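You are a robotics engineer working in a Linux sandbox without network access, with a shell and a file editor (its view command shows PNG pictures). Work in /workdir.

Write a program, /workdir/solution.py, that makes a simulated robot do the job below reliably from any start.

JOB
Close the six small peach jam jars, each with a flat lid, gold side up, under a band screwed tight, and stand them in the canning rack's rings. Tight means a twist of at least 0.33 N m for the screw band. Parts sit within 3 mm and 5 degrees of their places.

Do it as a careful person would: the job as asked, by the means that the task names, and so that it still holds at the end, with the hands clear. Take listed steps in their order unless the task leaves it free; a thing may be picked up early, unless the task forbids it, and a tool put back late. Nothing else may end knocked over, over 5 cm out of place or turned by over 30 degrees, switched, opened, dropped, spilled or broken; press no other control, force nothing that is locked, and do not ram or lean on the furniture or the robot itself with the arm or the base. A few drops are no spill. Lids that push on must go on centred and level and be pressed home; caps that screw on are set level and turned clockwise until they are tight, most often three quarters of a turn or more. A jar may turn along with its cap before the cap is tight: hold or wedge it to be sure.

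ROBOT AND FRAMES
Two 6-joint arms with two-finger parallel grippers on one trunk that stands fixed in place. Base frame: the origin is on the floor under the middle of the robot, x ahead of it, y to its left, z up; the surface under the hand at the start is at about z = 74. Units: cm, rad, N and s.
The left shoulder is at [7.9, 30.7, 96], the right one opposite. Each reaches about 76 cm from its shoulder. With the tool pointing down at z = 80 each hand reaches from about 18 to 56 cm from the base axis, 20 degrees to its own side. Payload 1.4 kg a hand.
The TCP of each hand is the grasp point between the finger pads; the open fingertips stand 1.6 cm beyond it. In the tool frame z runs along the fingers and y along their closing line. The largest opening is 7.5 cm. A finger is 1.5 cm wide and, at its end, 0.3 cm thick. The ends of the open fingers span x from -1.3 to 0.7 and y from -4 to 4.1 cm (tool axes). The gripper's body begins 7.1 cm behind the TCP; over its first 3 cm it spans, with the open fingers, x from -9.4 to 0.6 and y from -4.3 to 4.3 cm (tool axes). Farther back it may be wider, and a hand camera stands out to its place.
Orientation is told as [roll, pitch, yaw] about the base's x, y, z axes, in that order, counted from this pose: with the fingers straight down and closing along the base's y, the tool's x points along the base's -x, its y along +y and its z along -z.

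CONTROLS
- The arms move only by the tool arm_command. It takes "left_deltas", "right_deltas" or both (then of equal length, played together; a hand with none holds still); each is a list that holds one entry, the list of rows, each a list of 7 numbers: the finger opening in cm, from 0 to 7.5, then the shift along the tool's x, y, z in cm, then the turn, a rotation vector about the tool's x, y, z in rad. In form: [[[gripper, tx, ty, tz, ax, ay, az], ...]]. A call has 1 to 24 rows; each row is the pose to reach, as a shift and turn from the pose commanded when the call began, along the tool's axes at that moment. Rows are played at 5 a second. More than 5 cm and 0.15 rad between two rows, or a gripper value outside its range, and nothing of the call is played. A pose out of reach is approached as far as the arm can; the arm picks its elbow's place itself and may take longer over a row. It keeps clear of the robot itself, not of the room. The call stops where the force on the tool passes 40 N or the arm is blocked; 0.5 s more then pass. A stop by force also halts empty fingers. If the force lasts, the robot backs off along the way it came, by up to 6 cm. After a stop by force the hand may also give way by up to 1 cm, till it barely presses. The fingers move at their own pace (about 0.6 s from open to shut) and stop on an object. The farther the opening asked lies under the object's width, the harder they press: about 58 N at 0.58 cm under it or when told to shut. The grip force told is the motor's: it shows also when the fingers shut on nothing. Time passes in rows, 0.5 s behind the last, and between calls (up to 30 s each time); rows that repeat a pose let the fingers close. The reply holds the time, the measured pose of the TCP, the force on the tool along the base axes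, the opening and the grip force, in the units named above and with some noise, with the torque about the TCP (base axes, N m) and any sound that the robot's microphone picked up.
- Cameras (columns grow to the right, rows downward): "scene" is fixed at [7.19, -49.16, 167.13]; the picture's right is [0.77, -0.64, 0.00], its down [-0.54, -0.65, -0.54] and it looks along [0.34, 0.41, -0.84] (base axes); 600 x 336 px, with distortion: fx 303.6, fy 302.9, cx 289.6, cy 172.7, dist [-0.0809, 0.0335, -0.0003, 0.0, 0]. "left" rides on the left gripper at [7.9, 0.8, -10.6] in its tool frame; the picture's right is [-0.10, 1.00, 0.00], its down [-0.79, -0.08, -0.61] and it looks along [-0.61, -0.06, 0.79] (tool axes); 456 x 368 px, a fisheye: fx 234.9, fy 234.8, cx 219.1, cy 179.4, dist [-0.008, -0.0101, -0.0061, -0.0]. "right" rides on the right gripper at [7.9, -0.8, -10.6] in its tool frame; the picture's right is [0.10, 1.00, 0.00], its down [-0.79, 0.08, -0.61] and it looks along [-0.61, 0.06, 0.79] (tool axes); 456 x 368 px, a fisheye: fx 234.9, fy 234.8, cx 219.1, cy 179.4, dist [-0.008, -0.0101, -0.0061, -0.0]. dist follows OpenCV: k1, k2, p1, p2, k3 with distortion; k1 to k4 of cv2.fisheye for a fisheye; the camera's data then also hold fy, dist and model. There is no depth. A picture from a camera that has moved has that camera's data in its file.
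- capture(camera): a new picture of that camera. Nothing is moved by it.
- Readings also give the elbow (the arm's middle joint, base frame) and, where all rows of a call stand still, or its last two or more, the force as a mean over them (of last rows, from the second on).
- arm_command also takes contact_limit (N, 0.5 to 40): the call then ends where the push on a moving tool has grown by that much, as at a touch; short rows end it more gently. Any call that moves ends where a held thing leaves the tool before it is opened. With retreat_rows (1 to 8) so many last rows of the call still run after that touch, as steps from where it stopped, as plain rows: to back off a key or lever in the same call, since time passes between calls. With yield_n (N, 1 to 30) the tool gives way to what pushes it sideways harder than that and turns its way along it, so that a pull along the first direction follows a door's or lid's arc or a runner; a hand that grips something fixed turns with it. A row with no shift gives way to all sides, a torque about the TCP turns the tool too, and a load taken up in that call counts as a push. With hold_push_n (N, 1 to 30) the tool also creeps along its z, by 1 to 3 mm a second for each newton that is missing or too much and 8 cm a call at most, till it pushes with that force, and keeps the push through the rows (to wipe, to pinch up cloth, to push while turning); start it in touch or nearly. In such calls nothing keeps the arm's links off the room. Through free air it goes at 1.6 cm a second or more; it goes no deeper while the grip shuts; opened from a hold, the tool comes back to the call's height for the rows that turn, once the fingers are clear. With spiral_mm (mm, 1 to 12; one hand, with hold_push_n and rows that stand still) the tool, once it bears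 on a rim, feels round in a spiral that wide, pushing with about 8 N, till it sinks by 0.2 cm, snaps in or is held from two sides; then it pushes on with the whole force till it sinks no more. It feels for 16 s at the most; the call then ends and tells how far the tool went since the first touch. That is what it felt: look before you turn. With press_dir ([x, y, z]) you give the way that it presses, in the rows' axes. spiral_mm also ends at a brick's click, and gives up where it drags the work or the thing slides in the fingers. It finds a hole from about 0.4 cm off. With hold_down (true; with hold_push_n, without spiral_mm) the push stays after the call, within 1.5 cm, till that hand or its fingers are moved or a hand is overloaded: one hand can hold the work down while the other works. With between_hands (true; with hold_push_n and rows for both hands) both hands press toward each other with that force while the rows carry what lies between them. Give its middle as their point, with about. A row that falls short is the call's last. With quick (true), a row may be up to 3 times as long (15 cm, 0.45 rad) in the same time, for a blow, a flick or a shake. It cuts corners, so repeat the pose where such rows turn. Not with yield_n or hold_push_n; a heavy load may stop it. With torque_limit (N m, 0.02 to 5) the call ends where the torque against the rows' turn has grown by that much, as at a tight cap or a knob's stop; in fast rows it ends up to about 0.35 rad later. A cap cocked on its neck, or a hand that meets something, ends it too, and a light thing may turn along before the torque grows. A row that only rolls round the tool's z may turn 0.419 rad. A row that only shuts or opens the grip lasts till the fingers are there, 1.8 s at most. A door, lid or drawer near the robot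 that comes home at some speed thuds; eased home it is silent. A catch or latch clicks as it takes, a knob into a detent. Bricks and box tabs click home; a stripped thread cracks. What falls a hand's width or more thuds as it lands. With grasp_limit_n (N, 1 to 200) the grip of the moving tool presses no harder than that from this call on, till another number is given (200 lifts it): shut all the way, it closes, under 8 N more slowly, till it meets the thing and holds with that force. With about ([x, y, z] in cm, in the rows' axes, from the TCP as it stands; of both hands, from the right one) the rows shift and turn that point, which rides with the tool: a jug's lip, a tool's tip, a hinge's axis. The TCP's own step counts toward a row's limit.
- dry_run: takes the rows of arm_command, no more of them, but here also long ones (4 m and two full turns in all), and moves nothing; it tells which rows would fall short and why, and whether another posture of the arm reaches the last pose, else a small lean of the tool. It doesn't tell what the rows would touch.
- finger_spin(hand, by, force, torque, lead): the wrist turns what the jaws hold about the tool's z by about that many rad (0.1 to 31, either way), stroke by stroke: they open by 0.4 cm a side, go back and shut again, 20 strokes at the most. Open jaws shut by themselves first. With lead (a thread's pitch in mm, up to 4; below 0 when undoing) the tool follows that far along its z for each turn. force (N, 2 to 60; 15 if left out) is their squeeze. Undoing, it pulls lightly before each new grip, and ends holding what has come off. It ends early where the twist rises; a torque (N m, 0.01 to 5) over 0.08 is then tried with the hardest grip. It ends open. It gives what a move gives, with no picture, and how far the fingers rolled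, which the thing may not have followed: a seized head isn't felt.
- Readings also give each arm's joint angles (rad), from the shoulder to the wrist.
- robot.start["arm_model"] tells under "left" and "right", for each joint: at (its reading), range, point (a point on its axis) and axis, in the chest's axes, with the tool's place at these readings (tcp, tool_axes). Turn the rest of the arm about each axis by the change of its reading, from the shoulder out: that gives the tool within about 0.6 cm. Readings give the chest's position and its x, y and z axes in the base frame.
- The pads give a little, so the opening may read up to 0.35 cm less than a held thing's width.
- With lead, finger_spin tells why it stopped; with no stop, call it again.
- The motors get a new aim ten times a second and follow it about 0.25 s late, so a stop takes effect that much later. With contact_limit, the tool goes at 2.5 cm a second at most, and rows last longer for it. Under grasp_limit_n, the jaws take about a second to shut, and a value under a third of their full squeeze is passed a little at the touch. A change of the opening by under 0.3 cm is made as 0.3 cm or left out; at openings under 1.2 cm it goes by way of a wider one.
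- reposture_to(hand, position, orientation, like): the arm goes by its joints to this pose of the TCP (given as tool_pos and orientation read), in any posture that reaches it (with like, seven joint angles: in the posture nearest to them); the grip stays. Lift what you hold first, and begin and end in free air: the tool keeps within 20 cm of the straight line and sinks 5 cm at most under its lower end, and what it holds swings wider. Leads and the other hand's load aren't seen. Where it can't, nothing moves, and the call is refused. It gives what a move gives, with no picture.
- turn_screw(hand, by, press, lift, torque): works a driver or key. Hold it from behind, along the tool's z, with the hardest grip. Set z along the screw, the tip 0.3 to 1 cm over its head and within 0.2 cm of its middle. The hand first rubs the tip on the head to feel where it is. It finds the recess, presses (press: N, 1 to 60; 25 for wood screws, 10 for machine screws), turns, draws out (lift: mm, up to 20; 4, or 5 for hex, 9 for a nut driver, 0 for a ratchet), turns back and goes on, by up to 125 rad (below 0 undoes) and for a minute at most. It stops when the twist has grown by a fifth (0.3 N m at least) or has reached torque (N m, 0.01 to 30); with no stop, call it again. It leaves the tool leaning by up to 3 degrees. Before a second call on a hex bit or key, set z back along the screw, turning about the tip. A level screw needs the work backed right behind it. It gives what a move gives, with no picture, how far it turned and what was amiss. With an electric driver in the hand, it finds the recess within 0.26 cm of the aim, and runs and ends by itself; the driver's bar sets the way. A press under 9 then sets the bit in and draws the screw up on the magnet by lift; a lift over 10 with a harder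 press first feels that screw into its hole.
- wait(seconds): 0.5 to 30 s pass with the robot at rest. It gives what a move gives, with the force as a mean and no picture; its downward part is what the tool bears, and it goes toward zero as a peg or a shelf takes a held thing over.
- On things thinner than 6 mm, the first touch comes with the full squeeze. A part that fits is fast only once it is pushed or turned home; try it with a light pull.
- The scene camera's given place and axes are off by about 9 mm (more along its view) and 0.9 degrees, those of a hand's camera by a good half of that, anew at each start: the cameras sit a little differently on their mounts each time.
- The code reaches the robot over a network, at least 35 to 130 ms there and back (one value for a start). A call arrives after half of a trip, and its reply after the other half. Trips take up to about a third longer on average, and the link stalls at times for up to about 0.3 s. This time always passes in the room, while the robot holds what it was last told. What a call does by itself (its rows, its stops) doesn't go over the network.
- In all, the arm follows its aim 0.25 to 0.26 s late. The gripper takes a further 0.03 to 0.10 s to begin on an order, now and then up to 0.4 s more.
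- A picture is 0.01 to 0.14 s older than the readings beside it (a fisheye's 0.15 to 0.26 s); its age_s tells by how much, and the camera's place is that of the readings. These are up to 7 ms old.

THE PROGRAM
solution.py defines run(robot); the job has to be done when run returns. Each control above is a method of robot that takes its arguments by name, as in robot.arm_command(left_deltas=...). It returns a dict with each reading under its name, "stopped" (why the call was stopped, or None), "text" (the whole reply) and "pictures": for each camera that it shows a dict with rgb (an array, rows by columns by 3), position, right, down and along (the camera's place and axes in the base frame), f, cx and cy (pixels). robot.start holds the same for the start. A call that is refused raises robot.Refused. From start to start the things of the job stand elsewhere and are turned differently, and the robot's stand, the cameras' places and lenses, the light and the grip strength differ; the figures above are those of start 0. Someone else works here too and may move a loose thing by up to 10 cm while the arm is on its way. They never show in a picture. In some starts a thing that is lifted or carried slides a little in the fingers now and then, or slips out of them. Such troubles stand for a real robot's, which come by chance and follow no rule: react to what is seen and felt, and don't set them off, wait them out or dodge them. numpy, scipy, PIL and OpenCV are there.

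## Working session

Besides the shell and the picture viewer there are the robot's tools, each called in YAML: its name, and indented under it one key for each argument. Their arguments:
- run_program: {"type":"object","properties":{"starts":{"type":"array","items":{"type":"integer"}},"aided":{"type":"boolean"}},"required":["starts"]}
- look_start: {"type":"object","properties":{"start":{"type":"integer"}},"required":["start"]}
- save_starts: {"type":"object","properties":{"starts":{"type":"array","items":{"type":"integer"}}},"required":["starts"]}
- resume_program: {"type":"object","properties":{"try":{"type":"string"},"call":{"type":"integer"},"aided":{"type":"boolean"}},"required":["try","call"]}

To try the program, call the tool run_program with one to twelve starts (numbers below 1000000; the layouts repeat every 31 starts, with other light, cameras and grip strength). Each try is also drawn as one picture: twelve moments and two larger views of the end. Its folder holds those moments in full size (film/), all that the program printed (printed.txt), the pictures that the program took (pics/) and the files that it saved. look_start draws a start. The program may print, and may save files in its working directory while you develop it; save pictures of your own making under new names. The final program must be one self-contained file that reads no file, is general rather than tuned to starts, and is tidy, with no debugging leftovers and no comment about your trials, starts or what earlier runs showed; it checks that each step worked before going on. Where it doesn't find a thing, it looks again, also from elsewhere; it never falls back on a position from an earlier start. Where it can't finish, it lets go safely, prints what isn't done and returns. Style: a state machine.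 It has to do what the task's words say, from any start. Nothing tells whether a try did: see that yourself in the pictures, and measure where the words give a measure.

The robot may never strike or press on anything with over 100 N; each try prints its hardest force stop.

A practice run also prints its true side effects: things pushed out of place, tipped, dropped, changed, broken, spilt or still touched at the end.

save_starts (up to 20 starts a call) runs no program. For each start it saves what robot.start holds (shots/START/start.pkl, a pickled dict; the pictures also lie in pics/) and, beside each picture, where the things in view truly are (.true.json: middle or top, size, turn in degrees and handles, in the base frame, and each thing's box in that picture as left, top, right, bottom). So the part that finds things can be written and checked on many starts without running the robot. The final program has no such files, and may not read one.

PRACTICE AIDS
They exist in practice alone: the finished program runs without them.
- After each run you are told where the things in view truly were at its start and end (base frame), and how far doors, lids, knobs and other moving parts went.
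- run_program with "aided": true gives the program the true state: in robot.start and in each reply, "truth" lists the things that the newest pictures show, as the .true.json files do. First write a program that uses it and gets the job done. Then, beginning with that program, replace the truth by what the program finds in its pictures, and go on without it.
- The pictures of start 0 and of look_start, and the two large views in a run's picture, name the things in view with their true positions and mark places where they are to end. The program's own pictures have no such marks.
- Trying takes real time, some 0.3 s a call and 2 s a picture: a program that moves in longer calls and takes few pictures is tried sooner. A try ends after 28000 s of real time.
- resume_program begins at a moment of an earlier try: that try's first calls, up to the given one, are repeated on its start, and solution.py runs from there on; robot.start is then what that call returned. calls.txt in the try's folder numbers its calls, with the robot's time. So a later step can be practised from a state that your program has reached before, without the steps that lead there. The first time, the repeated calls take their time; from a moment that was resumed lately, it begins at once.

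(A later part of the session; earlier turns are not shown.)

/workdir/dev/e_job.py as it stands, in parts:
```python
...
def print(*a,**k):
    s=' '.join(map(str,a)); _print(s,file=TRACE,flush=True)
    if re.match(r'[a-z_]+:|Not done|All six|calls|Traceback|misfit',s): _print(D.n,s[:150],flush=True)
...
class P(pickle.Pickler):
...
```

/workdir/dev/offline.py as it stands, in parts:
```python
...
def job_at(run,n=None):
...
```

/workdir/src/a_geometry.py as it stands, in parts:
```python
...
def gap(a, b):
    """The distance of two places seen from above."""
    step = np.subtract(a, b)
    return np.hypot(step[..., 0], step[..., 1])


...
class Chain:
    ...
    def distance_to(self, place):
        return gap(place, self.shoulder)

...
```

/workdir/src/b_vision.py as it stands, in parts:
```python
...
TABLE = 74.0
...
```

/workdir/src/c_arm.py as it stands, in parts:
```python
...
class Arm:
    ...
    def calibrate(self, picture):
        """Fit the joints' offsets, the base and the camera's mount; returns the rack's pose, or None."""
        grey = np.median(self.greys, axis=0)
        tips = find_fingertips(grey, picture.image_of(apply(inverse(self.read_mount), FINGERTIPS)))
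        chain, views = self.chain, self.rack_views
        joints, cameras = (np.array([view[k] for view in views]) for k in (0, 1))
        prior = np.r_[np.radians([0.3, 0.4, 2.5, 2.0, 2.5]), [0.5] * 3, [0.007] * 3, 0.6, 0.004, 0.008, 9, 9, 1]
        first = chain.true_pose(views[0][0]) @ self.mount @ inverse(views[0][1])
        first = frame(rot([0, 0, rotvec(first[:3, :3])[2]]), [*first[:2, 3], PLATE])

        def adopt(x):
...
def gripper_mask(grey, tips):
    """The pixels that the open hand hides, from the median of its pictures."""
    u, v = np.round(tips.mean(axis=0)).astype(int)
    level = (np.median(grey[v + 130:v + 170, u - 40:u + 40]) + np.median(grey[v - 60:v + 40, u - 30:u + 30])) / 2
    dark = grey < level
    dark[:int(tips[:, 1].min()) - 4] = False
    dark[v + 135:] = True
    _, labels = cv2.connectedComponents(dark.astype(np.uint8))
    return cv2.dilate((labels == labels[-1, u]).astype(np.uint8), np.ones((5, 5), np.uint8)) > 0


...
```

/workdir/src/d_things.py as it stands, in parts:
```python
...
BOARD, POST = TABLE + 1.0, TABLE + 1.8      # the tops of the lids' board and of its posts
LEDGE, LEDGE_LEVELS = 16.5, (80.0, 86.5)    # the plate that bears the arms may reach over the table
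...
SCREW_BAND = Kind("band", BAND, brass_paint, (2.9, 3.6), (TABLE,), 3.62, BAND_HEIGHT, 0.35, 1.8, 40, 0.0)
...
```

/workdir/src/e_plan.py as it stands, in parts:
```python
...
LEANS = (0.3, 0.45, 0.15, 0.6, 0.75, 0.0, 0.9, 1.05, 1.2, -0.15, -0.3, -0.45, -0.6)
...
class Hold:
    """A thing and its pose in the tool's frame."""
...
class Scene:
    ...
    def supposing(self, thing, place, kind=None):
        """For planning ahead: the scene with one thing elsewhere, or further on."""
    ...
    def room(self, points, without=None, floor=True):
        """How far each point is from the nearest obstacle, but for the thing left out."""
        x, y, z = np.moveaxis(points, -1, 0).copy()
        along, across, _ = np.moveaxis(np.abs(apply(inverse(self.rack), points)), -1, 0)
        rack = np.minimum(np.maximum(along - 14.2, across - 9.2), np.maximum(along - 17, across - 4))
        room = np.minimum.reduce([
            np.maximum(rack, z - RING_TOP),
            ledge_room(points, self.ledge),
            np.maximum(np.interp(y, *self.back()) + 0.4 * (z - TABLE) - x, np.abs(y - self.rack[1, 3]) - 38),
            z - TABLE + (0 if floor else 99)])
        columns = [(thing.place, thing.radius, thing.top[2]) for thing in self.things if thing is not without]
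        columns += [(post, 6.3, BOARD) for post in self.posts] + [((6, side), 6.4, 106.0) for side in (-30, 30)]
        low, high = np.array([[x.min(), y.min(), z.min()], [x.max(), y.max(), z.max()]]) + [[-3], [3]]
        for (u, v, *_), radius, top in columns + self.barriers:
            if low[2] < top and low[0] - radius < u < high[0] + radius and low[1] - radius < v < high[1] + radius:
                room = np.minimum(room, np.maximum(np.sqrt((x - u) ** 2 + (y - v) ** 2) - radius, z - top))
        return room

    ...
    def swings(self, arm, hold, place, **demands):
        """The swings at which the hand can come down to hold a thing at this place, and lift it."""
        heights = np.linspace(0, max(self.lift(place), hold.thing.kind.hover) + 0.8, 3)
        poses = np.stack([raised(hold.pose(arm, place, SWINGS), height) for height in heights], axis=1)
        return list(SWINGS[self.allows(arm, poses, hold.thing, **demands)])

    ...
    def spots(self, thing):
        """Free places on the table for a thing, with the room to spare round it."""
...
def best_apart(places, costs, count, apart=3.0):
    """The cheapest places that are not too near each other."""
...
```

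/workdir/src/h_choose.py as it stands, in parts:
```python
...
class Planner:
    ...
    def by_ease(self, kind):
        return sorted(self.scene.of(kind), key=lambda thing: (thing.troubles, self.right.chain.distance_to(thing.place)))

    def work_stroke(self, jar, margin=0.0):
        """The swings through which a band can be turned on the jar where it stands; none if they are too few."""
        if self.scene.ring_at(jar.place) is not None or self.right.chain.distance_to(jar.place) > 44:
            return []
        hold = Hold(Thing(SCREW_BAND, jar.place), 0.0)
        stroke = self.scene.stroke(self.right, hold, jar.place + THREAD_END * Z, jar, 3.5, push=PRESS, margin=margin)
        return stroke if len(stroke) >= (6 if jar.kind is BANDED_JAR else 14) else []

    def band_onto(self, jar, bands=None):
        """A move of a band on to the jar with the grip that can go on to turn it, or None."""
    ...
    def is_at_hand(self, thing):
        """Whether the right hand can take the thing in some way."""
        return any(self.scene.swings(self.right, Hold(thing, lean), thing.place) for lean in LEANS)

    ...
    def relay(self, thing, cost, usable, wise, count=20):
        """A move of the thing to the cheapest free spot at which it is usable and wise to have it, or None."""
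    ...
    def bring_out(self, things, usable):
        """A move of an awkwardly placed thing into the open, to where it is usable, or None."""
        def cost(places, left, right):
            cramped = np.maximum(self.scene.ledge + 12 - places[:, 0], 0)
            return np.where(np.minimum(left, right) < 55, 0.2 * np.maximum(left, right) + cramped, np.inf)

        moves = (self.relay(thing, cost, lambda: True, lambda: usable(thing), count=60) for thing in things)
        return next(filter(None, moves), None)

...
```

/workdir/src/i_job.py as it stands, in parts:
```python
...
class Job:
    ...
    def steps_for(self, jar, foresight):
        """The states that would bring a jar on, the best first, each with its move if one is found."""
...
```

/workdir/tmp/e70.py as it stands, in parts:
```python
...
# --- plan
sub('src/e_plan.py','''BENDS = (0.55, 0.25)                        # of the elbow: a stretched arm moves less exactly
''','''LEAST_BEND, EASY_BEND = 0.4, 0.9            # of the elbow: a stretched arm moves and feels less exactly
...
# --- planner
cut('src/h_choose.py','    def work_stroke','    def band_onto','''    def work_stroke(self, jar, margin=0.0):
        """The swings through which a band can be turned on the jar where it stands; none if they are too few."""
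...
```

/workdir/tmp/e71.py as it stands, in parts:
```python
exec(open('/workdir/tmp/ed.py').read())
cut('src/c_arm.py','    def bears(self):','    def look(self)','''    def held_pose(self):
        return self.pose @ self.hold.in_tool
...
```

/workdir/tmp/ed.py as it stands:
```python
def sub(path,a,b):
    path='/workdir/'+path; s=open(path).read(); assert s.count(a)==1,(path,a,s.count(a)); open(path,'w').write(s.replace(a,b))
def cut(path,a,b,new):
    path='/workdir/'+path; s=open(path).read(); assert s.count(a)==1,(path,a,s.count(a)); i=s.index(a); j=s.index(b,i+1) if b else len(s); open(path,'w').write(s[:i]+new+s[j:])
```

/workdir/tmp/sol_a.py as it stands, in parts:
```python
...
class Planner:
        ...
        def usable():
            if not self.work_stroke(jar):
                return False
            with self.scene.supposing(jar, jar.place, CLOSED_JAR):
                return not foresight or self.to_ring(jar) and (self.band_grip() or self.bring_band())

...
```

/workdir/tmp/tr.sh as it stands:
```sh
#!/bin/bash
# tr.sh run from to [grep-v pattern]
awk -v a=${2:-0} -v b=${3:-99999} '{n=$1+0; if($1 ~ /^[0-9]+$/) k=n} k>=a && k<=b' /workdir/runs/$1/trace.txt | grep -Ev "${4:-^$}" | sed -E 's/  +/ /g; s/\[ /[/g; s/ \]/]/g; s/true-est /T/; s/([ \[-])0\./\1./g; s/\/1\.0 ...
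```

```bash
cd /workdir && python3 - <<'EOF'
exec(open('tmp/ed.py').read())
sub('src/c_arm.py','grey = np.median(self.greys, axis=0)','grey = np.percentile(self.greys, 70, axis=0)')
sub('src/c_arm.py','from the median of its pictures','from a blend of its pictures in which only the hand stays dark')
sub('src/e_plan.py','''[(post, 6.3, BOARD) for post in self.posts] + [((6, side), 6.4, 106.0) for side in (-30, 30)]''','''[(post, 6.3, BOARD) for post in self.posts]
        columns += [((6 + self.ledge - LEDGE, side), 6.3, 106.0) for side in (-30, 30)]       # the shoulders''')
EOF
cat tmp/plan_sim.py | head -70; python3 - <<'EOF'
exec(open('dev/offline.py').read())
J=job_at('048_start13',1108); S=J.scene; P=J.planner
for t in S.things: print(t.kind.name,t.place,t.troubles)
jar=J.jar; bands=P.by_ease(SCREW_BAND)
print('stroke',np.array(P.work_stroke(jar)))
print([P.is_at_hand(b) for b in bands],[P.band_onto(jar,[b]) for b in bands])
for b in bands:
    pl,sp=S.spots(b); print(len(pl))
    m=P.relay(b,lambda places,l,r: np.where(np.minimum(l,r)<55,0.2*np.maximum(l,r),np.inf),lambda:True,lambda:True,60); print(b.place,m and (m.arm.name,m.place,m.hold.lean))
print('front',S.front,'ledge',S.ledge,S.rack[:3,3])
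EOF
```

```text
exec(open('dev/offline.py').read())
lay=pickle.load(open('tmp/layouts.pkl','rb'))
def job_of(s):
    c=pickle.load(open(f'cache/{s}.pkl','rb')); J=Job(FakeRobot(c['start']))
    for a in J.arms: a.chain.offsets,a.chain.base,a.mount,a.hidden=c[a.name]
    rack,M,T=truth_of(s); J.scene.rack,J.scene.ledge=rack,lay[s][1]
    th=[Thing(k,np.array([*p[:2],k.feet[0]])) for n,k in (('jar',OPEN_JAR),('lid',FLAT_LID)) for p in T[n]]+[Thing(SCREW_BAND,p) for n,p in lay[s][0] if n=='band']
    th+=[Thing(SCREW_BAND,np.array([*p[:2],TABLE])) for p in T['band'] if all(gap(p,t.place)>3 for t in th)]
    J.scene.update([],th); return J,J.scene.complete
def simulate(s,verbose=False):
    J,ok=job_of(s); sc=J.scene; out=[]; t0=time.time(); J.surveyed=True
    def mv(m): return f'{m.arm.name[0]}{np.arccos(m.hold.in_tool[2,2]*-1):.2f} {m.hold.thing.place[0]:.0f},{m.hold.thing.place[1]:.0f}/{m.pick:g}>{m.place[0]:.0f},{m.place[1]:.0f}/{m.drop:g}'
    for i in range(60):
        J.surveyed=True; st=J.decide(); n=st.__name__; m=J.move
        if n in('finish','give_up'): out.append(n.upper()); break
        if n=='shift': out.append(('\n  J ' if m.hold.thing.kind in JARS else 'Bshift ' if m.hold.thing.kind is SCREW_BAND else 'Lshift ')+mv(m)); m.hold.thing.place=m.place
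        if n=='put_lid': out.append('L '+mv(m).split(' ')[0]+f'/{m.drop:g}'); sc.things.remove(m.hold.thing); J.jar.kind=LIDDED_JAR
        if n=='put_band':
            sc.things.remove(m.hold.thing); J.jar.kind=BANDED_JAR; out.append('B '+mv(m).split('>')[0]+f'/{m.drop:.1f}')
        if n=='regrip_band':
            J.right.hold=Hold(J.jar,0.0)
            try: p,sw,stroke=plan_meeting(sc,J.right,J.left,J.jar); out.append(f'T{len(J.planner.work_stroke(J.jar))} {p[0]:.0f},{p[1]:.0f},{p[2]:.0f}/{len(stroke)}')
            except Setback as e: out.append('NOMEET')
            J.right.hold=None; J.jar.kind=CLOSED_JAR
        if n=='stand_in_rack': out.append('R '+mv(m).split(' ')[0]+f'/{m.pick:g}/{m.drop:g}'); J.jar.place=m.place; J.jar.off=np.zeros(3)
    print(s,ok,'%.0fs'%(time.time()-t0),' | '.join(out) if verbose or out[-1]!='FINISH' or 'NOMEET' in out else f'FINISH {len(out)}',flush=True)
    return J
if __name__=='__main__':
    for s in map(int,sys.argv[2:]): simulate(s,sys.argv[1]=='v')
closed jar [35.27  6.37 74.52] 0
closed jar [35.68 16.25 74.45] 1
closed jar [45.64 15.76 74.55] 1
open jar [21.68 27.19 74.  ] 0
jar with a lid [ 25.38 -34.42  74.  ] 0
closed jar [45.25  5.97 74.55] 0
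lid [ 35.36 -27.84  75.8 ] 1
band [21.62 49.84 74.  ] 0
band [30.53 66.66 74.  ] 0
stroke [ 1.9  1.7  1.5  1.3  1.1  0.9  0.7  0.5  0.3  0.1 -0.1 -0.3 -0.5 -0.7 -0.9 -1.1 -1.3 -1.5 -1.7 -1.9]
[False, False] [None, None]
1197
[21.62 49.84 74.  ] ('left', array([24.06, -3.58, 74.  ]), -0.3)
1227
[30.53 66.66 74.  ] ('left', array([24.06, -3.58, 74.  ]), -0.15)
front 20.55901129173874 ledge 18.599999999999977 [35.86 11.08 74.72]
```

```bash
cd /workdir && cat > tmp/t22.py <<'EOF'
exec(open('dev/offline.py').read())
J=job_at('048_start13',1108); S=J.scene; P=J.planner
jar=J.jar; b=P.by_ease(SCREW_BAND)[1]
pl,sp=S.spots(b); xs=np.unique(pl[:,0]); ys=np.unique(np.round(pl[:,1],2))
for y in np.arange(ys.max(),ys.min(),-2.0):
    row=''
    for x in np.arange(xs.min(),xs.max(),1.0):
        p=np.array([x,y,TABLE])
        if gap(pl,p).min()>0.1: row+=' '; continue
        with S.supposing(b,p):
            r0=bool(S.swings(J.right,Hold(b,0.0),p,bend=0.55)); r=r0 or P.is_at_hand(b); l=any(S.swings(J.left,Hold(b,le),p) for le in LEANS)
        row+=('B' if r0 else 'b' if r else 'l') if l else ('R' if r0 else 'r' if r else '.')
    print('%5.0f'%y,row)
print(xs.min(), S.posts)
EOF
python3 tmp/t22.py; grep -E "^[0-9]+ (SHIFT|PUT_BAND|PUT_LID|STAND)" runs/048_start13/trace.txt | cut -c1-110 | head -24;  echo; grep -E "^[0-9]+ (SHIFT|PUT_BAND)" runs/048_start44/trace.txt | cut -c1-110
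```

```text
   66 llllllllllllllllllllllllllllllll
   64 llllllllllllllllllllllllllllllll
   62 llllllllllllllllllllllllllllllll
   60 llllllllllllllllllllllllllllllll
   58 llllllllllllllllllllllllllllllll
   56    lllllllllllllllllllllllllllll
   54      lllllllllllllllllllllllllll
   52       llllllllllllllllllllllll  
   50       lllllllllllllllllllllllll 
   48       lllllllllllllllllllllllll 
   46       lllllllllllllllllllllllll 
   44     lllllllllllllllllllllllllll 
   42   lllllllllllllllllllllllllllll 
   40 lllllllllllllllllllllllllllllll 
   38 lllllllllllllllllllllllllllllll 
   36 lllllllllllllllllllllllllllllll 
   34  llllllllllllllllllllllllllllll 
   32     lllllllllllllllllllllllllll 
   30      llllllllllllllllllllll     
   28       llllllllllllllllllll      
   26       llllllllllllllllllll      
   24                        lll      
   22                                 
   20                                 
   18                                 
   16                                 
   14                                 
   12                                 
   10                                 
    8                                 
    6                                 
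    4                                 
    2                                 
    0                                 
   -2                                 
   -4 bb                              
   -6 b                               
   -8 b                               
  -10 b                               
  -12 bb                              
  -14 bb                              
  -16 b                               
  -18 b                               
  -20 b                               
  -22 bb                              
  -24 rr                              
  -26 r                               
  -28                                 
  -30                                 
  -32                                 
  -34                                R
  -36                               RR
24.05901129173874 [array([35.55, -7.82, 75.8 ]), array([ 35.41, -17.88,  75.8 ]), array([45.58, -7.85, 75.8 ]), array([ 45.49, -17.81,  75.8 ]), array([ 45.54, -27.97,  75.8 ]), array([ 35.34, -27.8 ,  75.8 ])]
76 SHIFT left open jar [47.51 30.73 74.  ] lean 0.75 0.0 > [ 27.06 -27.58  74.  ] -0.5
101 PUT_LID right lid [ 36.22 -28.91  74.  ] lean 0.00 0.0 > [ 27.06 -27.82  83.65] 0.0
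173 PUT_LID right lid [ 35.45 -17.88  75.8 ] lean 0.00 0.0 > [ 27.27 -27.94  83.65] 0.0
198 PUT_BAND right band [ 27.69 -37.65  74.  ] lean 0.00 -0.8 > [ 27.56 -27.89  83.35] 1.9
261 STAND_IN_RACK left closed jar [ 27.59 -27.69  73.96] lean 1.05 -0.8 > [45.72 15.41 74.55] 0.0
345 SHIFT left open jar [45.54 46.76 74.  ] lean 1.20 -0.5 > [ 26.06 -37.58  74.  ] -0.5
372 PUT_LID right lid [35.53 -7.8  75.8 ] lean 0.00 0.0 > [ 25.95 -37.97  83.65] 0.0
404 SHIFT right band [ 25.76 -17.98  74.  ] lean 0.15 0.0 > [ 56.06 -37.58  74.  ] -1.8
428 PUT_BAND right band [ 56.12 -37.54  74.  ] lean 0.00 1.8 > [ 26.41 -38.62  83.38] 1.9
497 STAND_IN_RACK right closed jar [ 26.42 -37.6   73.99] lean 0.45 0.5 > [45.26  5.82 74.55] 0.0
532 SHIFT left open jar [56.46 41.93 74.  ] lean 1.20 -0.5 > [ 26.06 -37.58  74.  ] -0.5
615 SHIFT left open jar [56.26 41.24 74.  ] lean 1.20 -0.5 > [ 26.06 -37.58  74.  ] -0.5
646 PUT_LID right lid [ 45.45 -27.91  75.8 ] lean 0.00 0.0 > [ 25.92 -37.8   83.65] 0.0
674 SHIFT right band [ 55.27 -17.13  74.  ] lean 0.45 0.0 > [ 56.06 -37.58  74.  ] 0.0
704 PUT_BAND right band [ 56.14 -37.5   74.  ] lean 0.00 1.8 > [ 26.7  -37.42  83.39] 1.9
764 STAND_IN_RACK right closed jar [ 27.67 -36.99  74.18] lean 0.45 -0.5 > [36.08 15.87 74.55] 0.0
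793 SHIFT left open jar [33.51 56.03 74.  ] lean 1.20 0.25 > [ 25.06 -34.58  74.  ] -0.8
824 PUT_LID right lid [ 45.48 -17.88  75.8 ] lean 0.00 0.0 > [ 24.96 -34.87  83.65] 0.0
852 SHIFT left band [31.43 38.1  74.  ] lean 0.15 0.0 > [25.06 -2.58 74.  ] 0.25
876 PUT_BAND right band [25.06 -2.66 74.  ] lean 0.15 -1.1 > [ 25.64 -34.61  83.45] 0.0
958 STAND_IN_RACK right closed jar [ 25.81 -33.96  74.31] lean 0.30 -0.5 > [35.63  6.29 74.55] 0.0
1033 SHIFT left open jar [53.81 61.42 74.  ] lean 1.20 -0.5 > [ 25.06 -34.58  74.  ] -0.8
1070 PUT_LID right lid [45.55 -7.87 75.8 ] lean 0.15 0.0 > [ 25.06 -34.78  83.65] 0.0
1108 PUT_BAND left band [30.53 66.66 74.  ] lean 0.90 0.5 > [ 25.38 -34.42  83.3 ] -0.25

76 SHIFT left open jar [21.59 27.26 74.  ] lean 0.30 0.0 > [24.07 -8.57 74.  ] 1.1
129 PUT_BAND right band [ 27.85 -37.57  74.  ] lean 0.00 -0.8 > [24.28 -8.46 83.3 ] 0.7
240 SHIFT left open jar [47.42 30.83 74.  ] lean 1.20 0.0 > [ 26.07 -37.57  74.  ] -0.5
317 SHIFT right band [ 25.95 -17.95  74.  ] lean 0.15 0.0 > [ 56.07 -37.57  74.  ] -1.8
384 SHIFT right band [ 55.36 -17.01  74.  ] lean 0.45 0.0 > [ 55.91 -37.57  74.  ] 0.0
407 PUT_BAND right band [ 56.04 -37.63  74.  ] lean 0.00 1.8 > [ 26.85 -37.82  83.3 ] 1.9
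568 SHIFT left open jar [45.38 46.77 74.  ] lean 0.30 0.0 > [24.91 -8.57 74.  ] 0.8
637 SHIFT left band [31.33 38.15 74.  ] lean 0.00 0.0 > [30.91 25.43 74.  ] 0.0
661 SHIFT right band [30.84 25.5  74.  ] lean 0.60 0.0 > [ 55.91 -37.57  74.  ] 0.0
693 PUT_BAND right band [ 55.93 -37.62  74.  ] lean 0.00 1.8 > [25.11 -8.22 83.42] 1.9
828 SHIFT left open jar [56.19 41.95 74.  ] lean 0.30 0.0 > [24.91 -8.57 74.  ] 0.8
882 SHIFT left band [30.4  66.62 74.  ] lean 0.00 0.0 > [27.91 27.43 74.  ] -0.8
910 SHIFT right band [27.99 27.34 74.  ] lean 0.60 0.25 > [ 55.91 -37.57  74.  ] 0.0
938 PUT_BAND right band [ 56.05 -37.68  74.  ] lean 0.00 1.8 > [25.1  -8.25 83.28] 1.9
1036 SHIFT left open jar [33.43 55.96 74.  ] lean 0.30 0.0 > [24.91 -8.57 74.  ] 0.8
1108 PUT_BAND left band [21.61 49.82 74.  ] lean 0.15 -0.8 > [25.17 -8.42 83.21] 1.1
1244 SHIFT left open jar [53.52 61.33 74.  ] lean 1.20 -0.5 > [ 25.91 -37.57  74.  ] -0.5
1332 PUT_BAND right band [ 20.39 -15.91  74.  ] lean 0.30 -0.8 > [ 27.1  -37.48  83.29] 0.0
```

```bash
cd /workdir && python3 - <<'EOF'
exec(open('dev/offline.py').read())
J=job_at('048_start13',1108); S=J.scene; P=J.planner
jar=J.jar; bands=P.by_ease(SCREW_BAND)
t=time.time()
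for st,m in J.steps_for(jar,True):
    print(st.__name__, m and (m.arm.name,m.hold.thing.place,m.hold.lean,m.pick,m.place,m.drop),'%.1f'%(time.time()-t))
b=bands[1]
def cost(places, left, right):
    cramped = np.maximum(S.ledge + 12 - places[:, 0], 0)
    return np.where(np.minimum(left, right) < 55, 0.2 * np.maximum(left, right) + cramped, np.inf)
places,spare=S.spots(b); c=cost(places,J.left.chain.distance_to(places),J.right.chain.distance_to(places))-np.minimum(spare,7)
print(np.array([p[:2] for p in best_apart(places,c,200)]).round().T)
EOF
```

```text
put_band None 0.0
shift None 2.2
shift None 4.7
put_band ('left', array([30.53, 66.66, 74.  ]), 0.9, np.float64(0.5), array([ 25.38, -34.42,  83.3 ]), np.float64(-0.25)) 4.8
shift ('left', array([21.62, 49.84, 74.  ]), -0.3, np.float64(-0.5), array([35.06, 31.42, 74.  ]), np.float64(0.0)) 4.9
[[ 35.  38.  34.  41.  37.  44.  32.  40.  35.  44.  47.  38.  33.  41.  47.  44.  36.  33.  39.  36.  39.  47.  35.  42.  31.  38.  45.  32.  41.  48.  36.  44.  29.  39.  42.  47.  42.  45.  36.
   50.  45.  39.  42.  48.  36.  50.  32.  45.  39.  31.  48.  42.  34.  35.  37.  45.  38.  41.  33.  33.  48.  36.  30.  44.  25.  48.  39.  50.  31.  42.  34.  51.  37.  45.  56.  40.  29.  33.
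   32.  43.  24.  35.  33.  28.  38.  48.  29.  41.  51.  32.  25.  46.  53.  24.  47.  51.  49.  44.  56.  53.  47.  51.  30.  29.  53.  24.  30.  56.  50.  53.  26.  53.  51.  25.  24.  54.  28.
   30.  30.  54.  24.  54.  26.  29.  25.  54.  54.  27.  26.  25.  24.]
 [ 31.  31.  34.  31.  34.  30.  37.  34.  37.  33.  31.  37.  40.  37.  34.  36.  40.  28.  40.  28.  28.  37.  43.  40.  34.  43.  40.  31.  43.  40.  46.  43.  38.  46.  27.  43.  46.  27.  49.
   32.  46.  49.  49.  46.  52.  35.  43.  49.  52.  25.  49.  52.  25.  55.  25.  52.  55.  55.  58.  46.  26.  58.  28.  55.  -3.  52.  58.  43.  61.  58.  61.  38.  61.  58. -38.  61.  41.  49.
   64.  61.  -6.  64.  52.  35.  64.  60.  31.  64.  60.  55. -13.  63.  32.  -9.  55.  46.  63.  66. -35.  35.  66.  49.  58.  64. -38. -16.  46. -32.  57.  41.  38.  57.  52. -23. -19.  38.  61.
   49.  52.  44. -26.  47.  41.  55.  35.  50.  54.  58.  64.  61.  58.]]
```

```bash
cd /workdir && python3 - <<'EOF'
exec(open('tmp/ed.py').read())
sub('src/h_choose.py','lambda: usable(thing), count=60)','lambda: usable(thing), count=200)')
EOF
echo 12; tmp/tr.sh 048_start12 555 600; tmp/tr.sh 048_start12 1005 1090; echo 37; tmp/tr.sh 048_start37 76 135;  tmp/tr.sh 048_start37 205 240; tmp/tr.sh 048_start37 820 860; echo 13; tmp/tr.sh 048_start13 532 560
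```

```text
12
 555 locate LID_ON_JAR d[-.06 -.06 -.] s0.96 T[.14 -.15 .]
 555 check_ho BAND d[-. . -.01] s0.82/0.93 
 559 hover_over [28.29 -9.93 84.31] F[.7 .1 .] M[.01 -.01 -.03] w7.19
 562 TOUCH seat_band [.07 -.19 -.77] F[-.8 .5 10.4] M[-.29 .28 -.04] w7.19
 563 press_down 83.75 [28.34 -9.75 83.75] F[.2 1.2 14.] M[-.3 .32 .02] w7.22
 569 locate LID_ON_JAR d[-.18 -.18 .07] s0.73 T[.32 .03 -.07]
 569 check_ho BAND d[-.05 .04 .01] s0.71/0.93 
 571 hover_over [27.97 -10.18 84.45] F[. .3 .6] M[.02 -.04 -.01] w7.22
 575 press_down 82.91 [27.72 -10.39 82.91] F[.4 1.4 7.4] M[-.13 .16 .] w7.22
 579 locate LID_ON_JAR d[-1.23 -.33 -.01] s0.41 T[-.73 -1.36 .01]
 581 locate LID_ON_JAR d[-1.01 -.93 -.03] s0.44 T[-.95 -.76 .03]
 583 locate LID_ON_JAR d[-1.16 -.84 -.02] s0.44 T[-.8 -.85 .02]
put_band: the jar with a lid is not where it was
583 RECOVER 
 591 release [38.62 -51.07 74.32] F[-.3 -.6 .5] M[.01 -.01 .] w7.22
594 SURVEY 
 {'open jar': 3, 'jar with a lid': 1, 'closed jar': 2, 'lid': 3, 'band': 4} ledge 16.3
 1005 check_ho BAND d[.1 -.02 .14] s0.92/0.90 T[-.25 -.09 -.02]
 1013 release [28.08 3.94 74.12] F[.1 .5 1.6] M[.01 .09 .] w7.22
1015 PUT_BAND right band [28.08 3.94 74.] lean .00 .25 > [28.27 -10. 83.29] 1.9
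 1020 locate BAND d[-.04 .17 -.05] s0.85 T[.09 -.15 .05]
 1024 last_loo BAND d[-.24 -.26 -.01] s0.07 T[2.2 -5.86 .05]
put_band: the band has moved
1024 RECOVER 
1029 SURVEY 
 {'open jar': 1, 'jar with a lid': 1, 'closed jar': 4, 'lid': 1, 'band': 2} ledge 16.3
1065 PUT_BAND right band [30.08 -1.84 74.] lean .00 .25 > [28.26 -10. 83.3] 1.9
 1068 locate BAND d[-.14 -.06 -.03] s0.88 T[.07 -.13 .03]
 1071 last_loo BAND d[.19 -.04 -.03] s0.74 T[-.12 -.08 .05]
 1076 grasp [30.11 -1.93 73.95] F[.8 .1 .5] M[.01 -.01 .01] w7.19
 1077 lift [29.78 -2.5 76.02] F[. .5 -.2] M[.03 . .03] w7.19
 1078 check_ho BAND d[-.16 -.12 .01] s0.33/0.91 T[-.1 -.22 -.02] t1
put_band: the band does not sit well in the fingers
1078 RECOVER 
 1087 release [30.09 -1.96 73.83] F[-.2 .7 1.] M[. .03 .02] w7.19
37
84 SHIFT left open jar [19.53 24.44 74.] lean .30 .25 > [23.67 -.28 74.] .25
 86 locate JAR d[-.1 -. .05] s0.46 T[.14 -.24 -.05]
 88 locate JAR d[.15 -.03 .] s1.00 T[-.11 -.21 -.]
 91 last_loo JAR d[-.13 .01 .04] s0.74 T[.02 -.22 -.04]
 99 grasp [19.55 24.42 74.04] F[-1.7 .3 -.2] M[.03 -.08 -.01] w6.56
 101 lift [21.32 24.5 76.9] F[-.6 -1.2 -4.] M[.01 .04 -.02] w6.43
 105 TOUCH lower [.54 .43 -2.21] F[3.5 -.5 6.6] M[-.07 -.06 -.02] w6.43
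shift: something is in the way of the open jar, or it has slid in the fingers
108 RECOVER 
recover: the jar has slid down in the fingers
109 RECOVER 
 110 release [23.82 24.33 76.92] F[.8 -2.2 -.9] M[-.04 -.02 -.01] w6.43
115 SURVEY 
 {'open jar': 6, 'lid': 6, 'band': 6} ledge 17.1
 206 locate LID d[.17 -.12 -.05] s0.78 T[.03 -.21 -.2] t4
 209 last_loo LID d[-.03 .11 -.08] s0.82 T[.06 -.33 -.12] t4
 217 last_loo LID d[.08 -.06 .07] s0.80 T[-.01 -.27 -.19] t4
 227 last_loo LID d[-.03 -.04 -.01] s0.78 T[.01 -.23 -.18] t4
put_lid: the right hand has met something
234 RECOVER 
239 SURVEY 
 {'open jar': 5, 'jar with a lid': 1, 'lid': 5, 'band': 6} ledge 17.1
 823 hover_over [26.75 -10.12 84.54] F[.3 .2 -1.1] M[-.01 .02 .] w6.56
 824 jam [-.07 .07 .] T[.14 -.37 .02]
 828 release [26.8 -10.04 83.89] F[-.1 -.4 -.3] M[. . .] w6.56
 830 lay_lid F[-.1 . -.2] M[. .01 -.04] w7.46
 832 locate LID d[-.17 .02 -.1] s0.96 T[.24 -.32 .05]
832 SHIFT left band [22.07 52.55 74.] lean .15 -.5 > [27.66 -.28 74.] 1.45
 835 locate BAND d[-.04 -.07 -.07] s0.67 T[-.21 -.23 .07]
 838 last_loo BAND d[.17 -.05 .06] s0.85 
 843 grasp [22.17 52.51 73.99] F[.1 .8 .6] M[.04 -.01 .] w7.2
 844 lift [22.09 52.15 76.22] F[.2 -.2 -1.1] M[.01 .01 .01] w7.2
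 845 check_ho BAND d[-.27 -.14 .12] s0.88/0.92 
shift: the left arm finds no free way
845 RECOVER 
 852 release [22.27 52.55 73.92] F[-.3 .8 .2] M[. . .02] w7.2
855 SURVEY 
 {'open jar': 2, 'jar with a lid': 1, 'closed jar': 3, 'lid': 2, 'band': 3} ledge 17.1
13
 532 locate BAND_ON_JAR d[-. -. -.08] s0.85 T[-.14 -.33 .03]
 532 measure_ BAND_ON_JAR d[-.05 -.06 -.] s0.74 T[-.09 -.27 -.05]
 532 rack_shift [-.28 .42 .]
 532 OFF [-.11 -.1 -.] T[-.48 .04 -.05]
532 SHIFT left open jar [56.46 41.93 74.] lean 1.20 -.5 > [26.06 -37.58 74.] -.5
 536 locate JAR d[.48 -.17 .13] s0.87 T[-.18 -.15 -.13]
 538 locate JAR d[.82 -.02 .05] s0.90 T[-.53 -.3 -.05]
 540 locate JAR d[.16 -.03 -.] s0.88 T[.13 -.29 .]
 542 last_loo JAR d[-.26 .11 .12] s0.79 T[.39 -.4 -.12]
 549 grasp [56.39 42.11 74.12] F[-.3 .2 .4] M[.1 . .01] w6.57
 551 lift [56.14 41.87 75.86] F[.5 -1.1 -5.] M[.02 .05 -.01] w6.57
 [552] stopped: stopped in row 4 (left hand): the held thing left the tool; the commanded pose is now the measured one
shift: stopped in row 4 (left hand): the held thing left the tool; the commanded pose is now the measured one
552 RECOVER 
 553 release [58.01 42.28 80.03] F[1.7 1.1 -.9] M[-.03 -.01 .] w0.0
556 SURVEY 
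 {'open jar': 4, 'closed jar': 2, 'lid': 4, 'band': 4} ledge 18.6
```

```bash
cd /workdir && cat src/d_things.py | sed -n 1,135p; cat > tmp/offs2.py <<'EOF'
import re,sys,numpy as np
np.set_printoptions(precision=2,suppress=True,linewidth=200)
A=[]
for run in sys.argv[1:]:
    L=open(f'runs/{run}/trace.txt').read().split('\n'); cur=None
    for i,l in enumerate(L):
        m=re.match(r'\d+ STAND_IN_RACK (\w+).* lean ([-\d.]+) (\S+) > \[(.*?)\] (\S+)',l)
        if m: cur=[m.group(1)=='left',float(m.group(2)),np.array(m.group(4).split(),float),float(m.group(5))]; k=0; rel=None
        if re.match(r'\d+ (RECOVER|SURVEY)',l): cur=None
        m=re.search(r'release \[.*?\] ring\[(.*?)\]',l)
        if m: rel=np.array(m.group(1).split(),float)[:2]
        m=re.search(r'(\d+) OFF \[(.*?)\] true-est \[(.*?)\]',l)
        if m and cur and 'start13' not in run:
            o,t=(np.array(m.group(j).split(),float)[:2] for j in (2,3)); h=np.arctan2(cur[2][1]-(30 if cur[0] else -30),cur[2][0]-6)+cur[3]
            R=np.array([[np.cos(h),np.sin(h)],[-np.sin(h),np.cos(h)]]); A.append([cur[0],cur[1],k,*R@o,*R@t,*R@rel]); k+=1
A=np.array(A)
for k in (0,1):
  for l in (1,0):
    for lo,hi in ((0,.35),(.35,.65),(.65,1.3)):
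        B=A[(A[:,0]==l)&((A[:,2]>0)==k)&(A[:,1]>=lo)&(A[:,1]<hi)]
        if len(B)>1: print('nudge' if k else 'first','LR'[1-l],lo,len(B),'meas',B[:,3:5].mean(0),B[:,3:5].std(0),'true',B[:,5:7].mean(0),B[:,5:7].std(0),'err',(B[:,5:7]-B[:,3:5]).mean(0),(B[:,5:7]-B[:,3:5]).std(0),'rel',B[:,7:].mean(0),B[:,7:].std(0))
EOF
python3 tmp/offs2.py $(cd runs; ls -d 048_* 045_*)
```

```text
# ---------------------------------------------------------------- finding the things

BOARD, POST = TABLE + 1.0, TABLE + 1.8      # the tops of the lids' board and of its posts
LEDGE, LEDGE_LEVELS = 16.5, (80.0, 86.5)    # the plate that bears the arms may reach over the table
CENTRED = 0.17                              # a jar this near its ring's middle is left alone
CELL = 0.4
AREA = np.stack(np.meshgrid(np.arange(10, 90, CELL), np.arange(-68, 86, CELL), [0.0], indexing="ij"), -1)[:, :, 0]


def jam_paint(picture):
    return ramp(picture.colour, 0.25, 0.45) * ramp(picture.redness, 0.36, 0.44)


def gold_paint(picture):
    return ramp(picture.colour, 0.24, 0.38) * ramp(picture.redness, 0.44, 0.38)


def brass_paint(picture):
    return ramp(picture.colour, 0.07, 0.2) * ramp(picture.redness, 0.5, 0.42)


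@dataclass(eq=False)
class Kind:
    """How a sort of thing looks and how it is held."""
    name: str
    shape: Shape
    paint: object       # marks the pixels that have its colour
    painted: tuple      # the radii between which its top has that colour
    feet: tuple         # the levels on which it may stand
    radius: float
    height: float
    tip: float          # the fingertips' height over its foot when it is gripped
    hover: float        # the hand waits this far above that for a last look
    squeeze: float
    weight: float


OPEN_JAR = Kind("open jar", JAR, jam_paint, (0, 2.6), (TABLE,), 3.35, JAR_HEIGHT, 5.9, 5.2, 200, 4.2)
LIDDED_JAR = Kind("jar with a lid", LID_ON_JAR, gold_paint, (0, 3.1), (TABLE,), 3.35, 10.0, 5.9, 5.4, 200, 4.2)
BANDED_JAR = Kind("jar with a loose band", LOOSE_ON_JAR, gold_paint, (0, 3.3), (), 3.62, 10.9, 8.9, 2.6, 200, 4.3)
CLOSED_JAR = Kind("closed jar", BAND_ON_JAR, gold_paint, (0, 3.3), (TABLE, RACK_FLOOR), 3.62, 10.2, 7.4, 3.4, 200, 4.3)
FLAT_LID = Kind("lid", LID, gold_paint, (0, 3.1), (POST, TABLE), 3.35, 0.4, -0.1, 1.6, 12, 0.0)
SCREW_BAND = Kind("band", BAND, brass_paint, (2.9, 3.6), (TABLE,), 3.62, BAND_HEIGHT, 0.35, 1.8, 40, 0.0)
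JARS = (OPEN_JAR, LIDDED_JAR, BANDED_JAR, CLOSED_JAR)
KINDS = (*JARS, FLAT_LID, SCREW_BAND)


@dataclass(eq=False)
class Thing:
    kind: Kind
    place: np.ndarray           # the middle of its foot, or of what it covers when it has fallen over
    off: np.ndarray = None      # how far it was seen to stand from the middle of its ring
    fallen: np.ndarray = None   # its pose, if it lies on its side
    troubles: int = 0

    @property
    def radius(self):
        return self.kind.radius if self.fallen is None else 5.6

    @property
    def top(self):
        return self.place + (self.kind.height if self.fallen is None else 6.8 + 9.0 * abs(self.fallen[2, 2])) * Z

    @property
    def centred(self):
        return self.off is not None and np.hypot(*self.off[:2]) < CENTRED


def suggestions(picture, kind, foot):
    """The places where the picture's colours suggest a thing of this kind."""
    level = foot + kind.shape.outline[-1][0, 2]
    points = AREA + [0, 0, level]
    pixels = picture.project(points)
    near = np.linalg.norm(points - picture.pose[:3, 3], axis=-1) < 2.5 * (picture.pose[2, 3] - level)
    paint = (picture.sample(kind.paint(picture), pixels) - 0.5) * (picture.sees(pixels) & near)
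    radius = np.hypot(*np.mgrid[-13:14, -13:14]) * CELL
    low, high = kind.painted
    own = (radius >= low) & (radius <= high)
    others = [zone / zone.sum() for zone in (abs(radius - high - 1.15) < 0.45, radius < low - 1.3) if zone.any()]
    score = cv2.filter2D(paint.astype(np.float32), -1, (own / own.sum() - np.mean(others, axis=0)).astype(np.float32))
    return AREA[(score > 0.35) & (score >= cv2.dilate(score, np.ones((9, 9), np.uint8)))] + [0, 0, foot]


def paint_share(picture, kind, place):
    """How much of the thing's top has its colour, or glares; None if it is not in view."""
    pixels = picture.project(place + circle(kind.painted[1] - 0.4, kind.shape.outline[-1][0, 2], 24))
    seen = picture.sees(pixels)
    paint = np.maximum(kind.paint(picture), ramp(picture.bright, 1.08, 1.18))
    return picture.sample(paint, pixels)[seen].mean() if seen.mean() > 0.6 else None


def find_jam(picture, place):
    """A jar's place, mended sideways by the jam that shows through its glass; None if it is not about there."""
    side = np.cross([0, 0, 1], picture.pose[:3, 3] - place)
    side /= np.linalg.norm(side)
    steps, shifts = np.arange(-6.0, 6.01, 0.05), np.arange(-1.5, 1.51, 0.05)
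    jam = ramp(picture.colour, 0.12, 0.32) * ramp(picture.redness, 0.34, 0.42) * ramp(picture.redness, 0.8, 0.65)
    across = place + steps[:, None, None] * side + np.outer(np.arange(3.0, 6.1, 0.5), [0, 0, 1])
    profile = picture.sample(jam, picture.project(across)).mean(axis=1)
    beyond = np.abs(steps - shifts[:, None]) - 3.1
    flanks = -beyond * np.exp(-(beyond / 0.8) ** 2)
    match = flanks @ profile / np.maximum(flanks, 0).sum(axis=1)
    return place + side * shifts[np.argmax(match)] if match.max() > 0.4 else None


def sight_things(picture):
    """What a picture may show: each a kind, a level, a place and a merit."""
    for kind in KINDS:
        for foot in kind.feet:
            for place in suggestions(picture, kind, foot):
                fit = fit_shape(picture, kind.shape, upright(place), reach=5.0, height=0.02)
                if fit.support > 0.55 and fit.seen > 0.6:
                    nearness = 30 / np.linalg.norm(fit.place - picture.pose[:3, 3])
                    yield kind, foot, fit.place, (fit.support - 0.53) * fit.seen * nearness ** 2


def find_things(pictures, sightings):
    """The things on which the pictures agree, the surest first."""
    claims = []
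    for kind, foot, place, _ in sightings:
        places, merits = zip(*[(p, m) for k, f, p, m in sightings if k is kind and f == foot and gap(p, place) < 1.2])
        claims.append((sum(merits), Thing(kind, np.r_[np.average(places, axis=0, weights=merits)[:2], foot])))
    things = []
    for merit, thing in sorted(claims, key=lambda claim: -claim[0]):
        if merit < 0.1 or any(gap(thing.place, other.place) < 5.5 for other in things):
            continue
        shares = [paint_share(p, thing.kind, thing.place) for p in pictures if gap(p.pose[:3, 3], thing.place) < 42]
        if thing.kind not in JARS or np.mean([share for share in shares if share is not None] or [1.0]) > 0.25:
            things.append(thing)
    return things


def lying(place, heading, slope):
    """The pose of a jar on its side, with its middle over this place; its top may rest on something."""
    R = about("z", heading) @ about("y", np.pi / 2 - slope)
first L 0 61 meas [-0.15  0.06] [0.14 0.08] true [-0.16  0.05] [0.15 0.08] err [-0.01 -0.01] [0.08 0.07] rel [-0.07  0.01] [0.14 0.09]
first L 0.35 29 meas [-0.23  0.04] [0.15 0.09] true [-0.23  0.06] [0.17 0.09] err [-0.    0.02] [0.06 0.05] rel [-0.12  0.01] [0.16 0.08]
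first L 0.65 7 meas [-0.29  0.11] [0.22 0.07] true [-0.3   0.13] [0.2  0.07] err [-0.    0.01] [0.05 0.04] rel [-0.08  0.  ] [0.12 0.1 ]
first R 0 21 meas [-0.13  0.08] [0.06 0.09] true [-0.17  0.11] [0.06 0.1 ] err [-0.04  0.03] [0.04 0.06] rel [-0.04  0.03] [0.06 0.12]
first R 0.35 9 meas [-0.16  0.09] [0.09 0.1 ] true [-0.19  0.08] [0.09 0.09] err [-0.03 -0.01] [0.06 0.05] rel [-0.06  0.01] [0.1  0.11]
nudge L 0 32 meas [-0.01  0.07] [0.06 0.08] true [-0.01  0.07] [0.09 0.1 ] err [ 0.01 -0.  ] [0.08 0.06] rel [ 0.06 -0.01] [0.08 0.09]
nudge L 0.35 26 meas [-0.03  0.07] [0.1  0.08] true [-0.05  0.09] [0.11 0.11] err [-0.02  0.02] [0.07 0.06] rel [ 0.05 -0.01] [0.13 0.07]
nudge L 0.65 9 meas [-0.03  0.09] [0.07 0.07] true [-0.04  0.12] [0.1  0.09] err [-0.01  0.03] [0.05 0.06] rel [ 0.05 -0.06] [0.09 0.13]
nudge R 0 12 meas [0.   0.04] [0.06 0.07] true [-0.03  0.03] [0.07 0.08] err [-0.03 -0.01] [0.04 0.04] rel [ 0.01 -0.09] [0.09 0.1 ]
nudge R 0.35 7 meas [0.01 0.01] [0.1  0.06] true [-0.03 -0.02] [0.11 0.04] err [-0.04 -0.03] [0.09 0.04] rel [-0.05 -0.13] [0.09 0.08]
```

```bash
cd /workdir && cat tmp/seats.py; python3 - <<'EOF'
import re,glob,numpy as np
H=[]
for f in sorted(glob.glob('runs/04[58]_*/trace.txt')):
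    L=open(f).read().split('\n'); z=None; who=None
    for i,l in enumerate(L):
        if re.match(r'\d+ [A-Z_]+',l): who=l.split()[1]
        m=re.search(r'(\d+) press_down ([\d.]+) .*F\[(.*?)\]',l)
        if m and who=='PUT_BAND':
            nxt=L[i+1] if i+1<len(L) else ''
            H.append((float(m.group(2)),float(m.group(3).split()[2]),'locate' in nxt,f[5:16],m.group(1)))
z=np.array([h[0] for h in H]); print(len(z),np.percentile(z,[0,2,10,25,50,75,90,98,100]))
print([ (round(h[0],2),h[1],h[3],h[4]) for h in H if h[2]])
print(np.histogram(z[[not h[2] for h in H]],np.arange(82.7,84.0,0.1)))
EOF
grep -n "THREAD_START\|THREAD_END\|LID_SEAT" src/b_vision.py src/a_geometry.py
```

```text
import re,sys,numpy as np
np.set_printoptions(precision=2,suppress=True,linewidth=200)
def v(s): return np.array(s.split(),float)
for run in sys.argv[1:]:
    L=open(f'runs/{run}/trace.txt').read().split('\n'); out=[]; h=None; T=None
    for l in L:
        m=re.search(r'locate LID_ON_JAR.*true-est \[(.*?)\]',l)
        if m: T=v(m.group(1))
        m=re.search(r'(\d+) hover_over +\[(.*?)\]',l)
        if m: h=v(m.group(2)); touch=''
        m=re.search(r'TOUCH seat_band \[(.*?)\]',l)
        if m: touch='t%.1f'%-v(m.group(1))[2]
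        m=re.search(r'(\d+) press_down ([\d.]+) \[(.*?)\] F\[(.*?)\] M\[(.*?)\]',l)
        if m and h is not None:
            p,F,M=v(m.group(3)),v(m.group(4)),v(m.group(5)); out.append(f"{m.group(1)}:{touch} z{p[2]-83.3:+.2f} s{np.hypot(*(p-h)[:2]):.1f} L{np.hypot(*M[:2])/F[2]*100:.1f}"); h=None; q=p
        m=re.search(r'turn_band +\[(.*?)\]',l)
        if m and out: out[-1]+=' w%.1f'%np.hypot(*(v(m.group(1))-q)[:2])
    print(run,' | '.join(out))
161 [82.75383125 82.93997202 83.14859634 83.21668802 83.29314372 83.36733112
 83.69331762 83.93867216 84.02061977]
[(83.93, 14.7, '045_start11', '618'), (83.95, 13.1, '045_start11', '633'), (83.77, 10.8, '045_start11', '1355'), (83.68, 13.5, '045_start19', '337'), (82.75, 9.8, '045_start40', '170'), (83.69, 13.0, '045_start40', '861'), (83.79, 13.9, '045_start40', '872'), (83.87, 13.0, '045_start45', '450'), (83.9, 11.3, '045_start45', '465'), (82.81, 9.5, '045_start7/', '1502'), (83.75, 14.0, '048_start12', '563'), (82.91, 7.4, '048_start12', '575'), (83.74, 13.3, '048_start12', '654'), (83.75, 17.0, '048_start12', '665'), (84.02, 14.1, '048_start12', '676'), (83.86, 12.4, '048_start36', '347'), (82.95, 8.3, '048_start36', '515'), (83.74, 13.5, '048_start37', '297'), (83.8, 13.4, '048_start37', '309'), (83.99, 11.5, '048_start44', '1135')]
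(array([ 0,  0,  3,  4, 17, 55, 46,  6,  8,  0,  0,  0]), array([82.7, 82.8, 82.9, 83. , 83.1, 83.2, 83.3, 83.4, 83.5, 83.6, 83.7,
       83.8, 83.9]))
src/b_vision.py:21:LID_SEAT = 9.65         # heights over a jar's foot: of its lid's foot,
src/b_vision.py:22:THREAD_START = 9.3      # of a band's foot where its thread begins to take,
src/b_vision.py:23:THREAD_END = 8.6        # and where it is home
```

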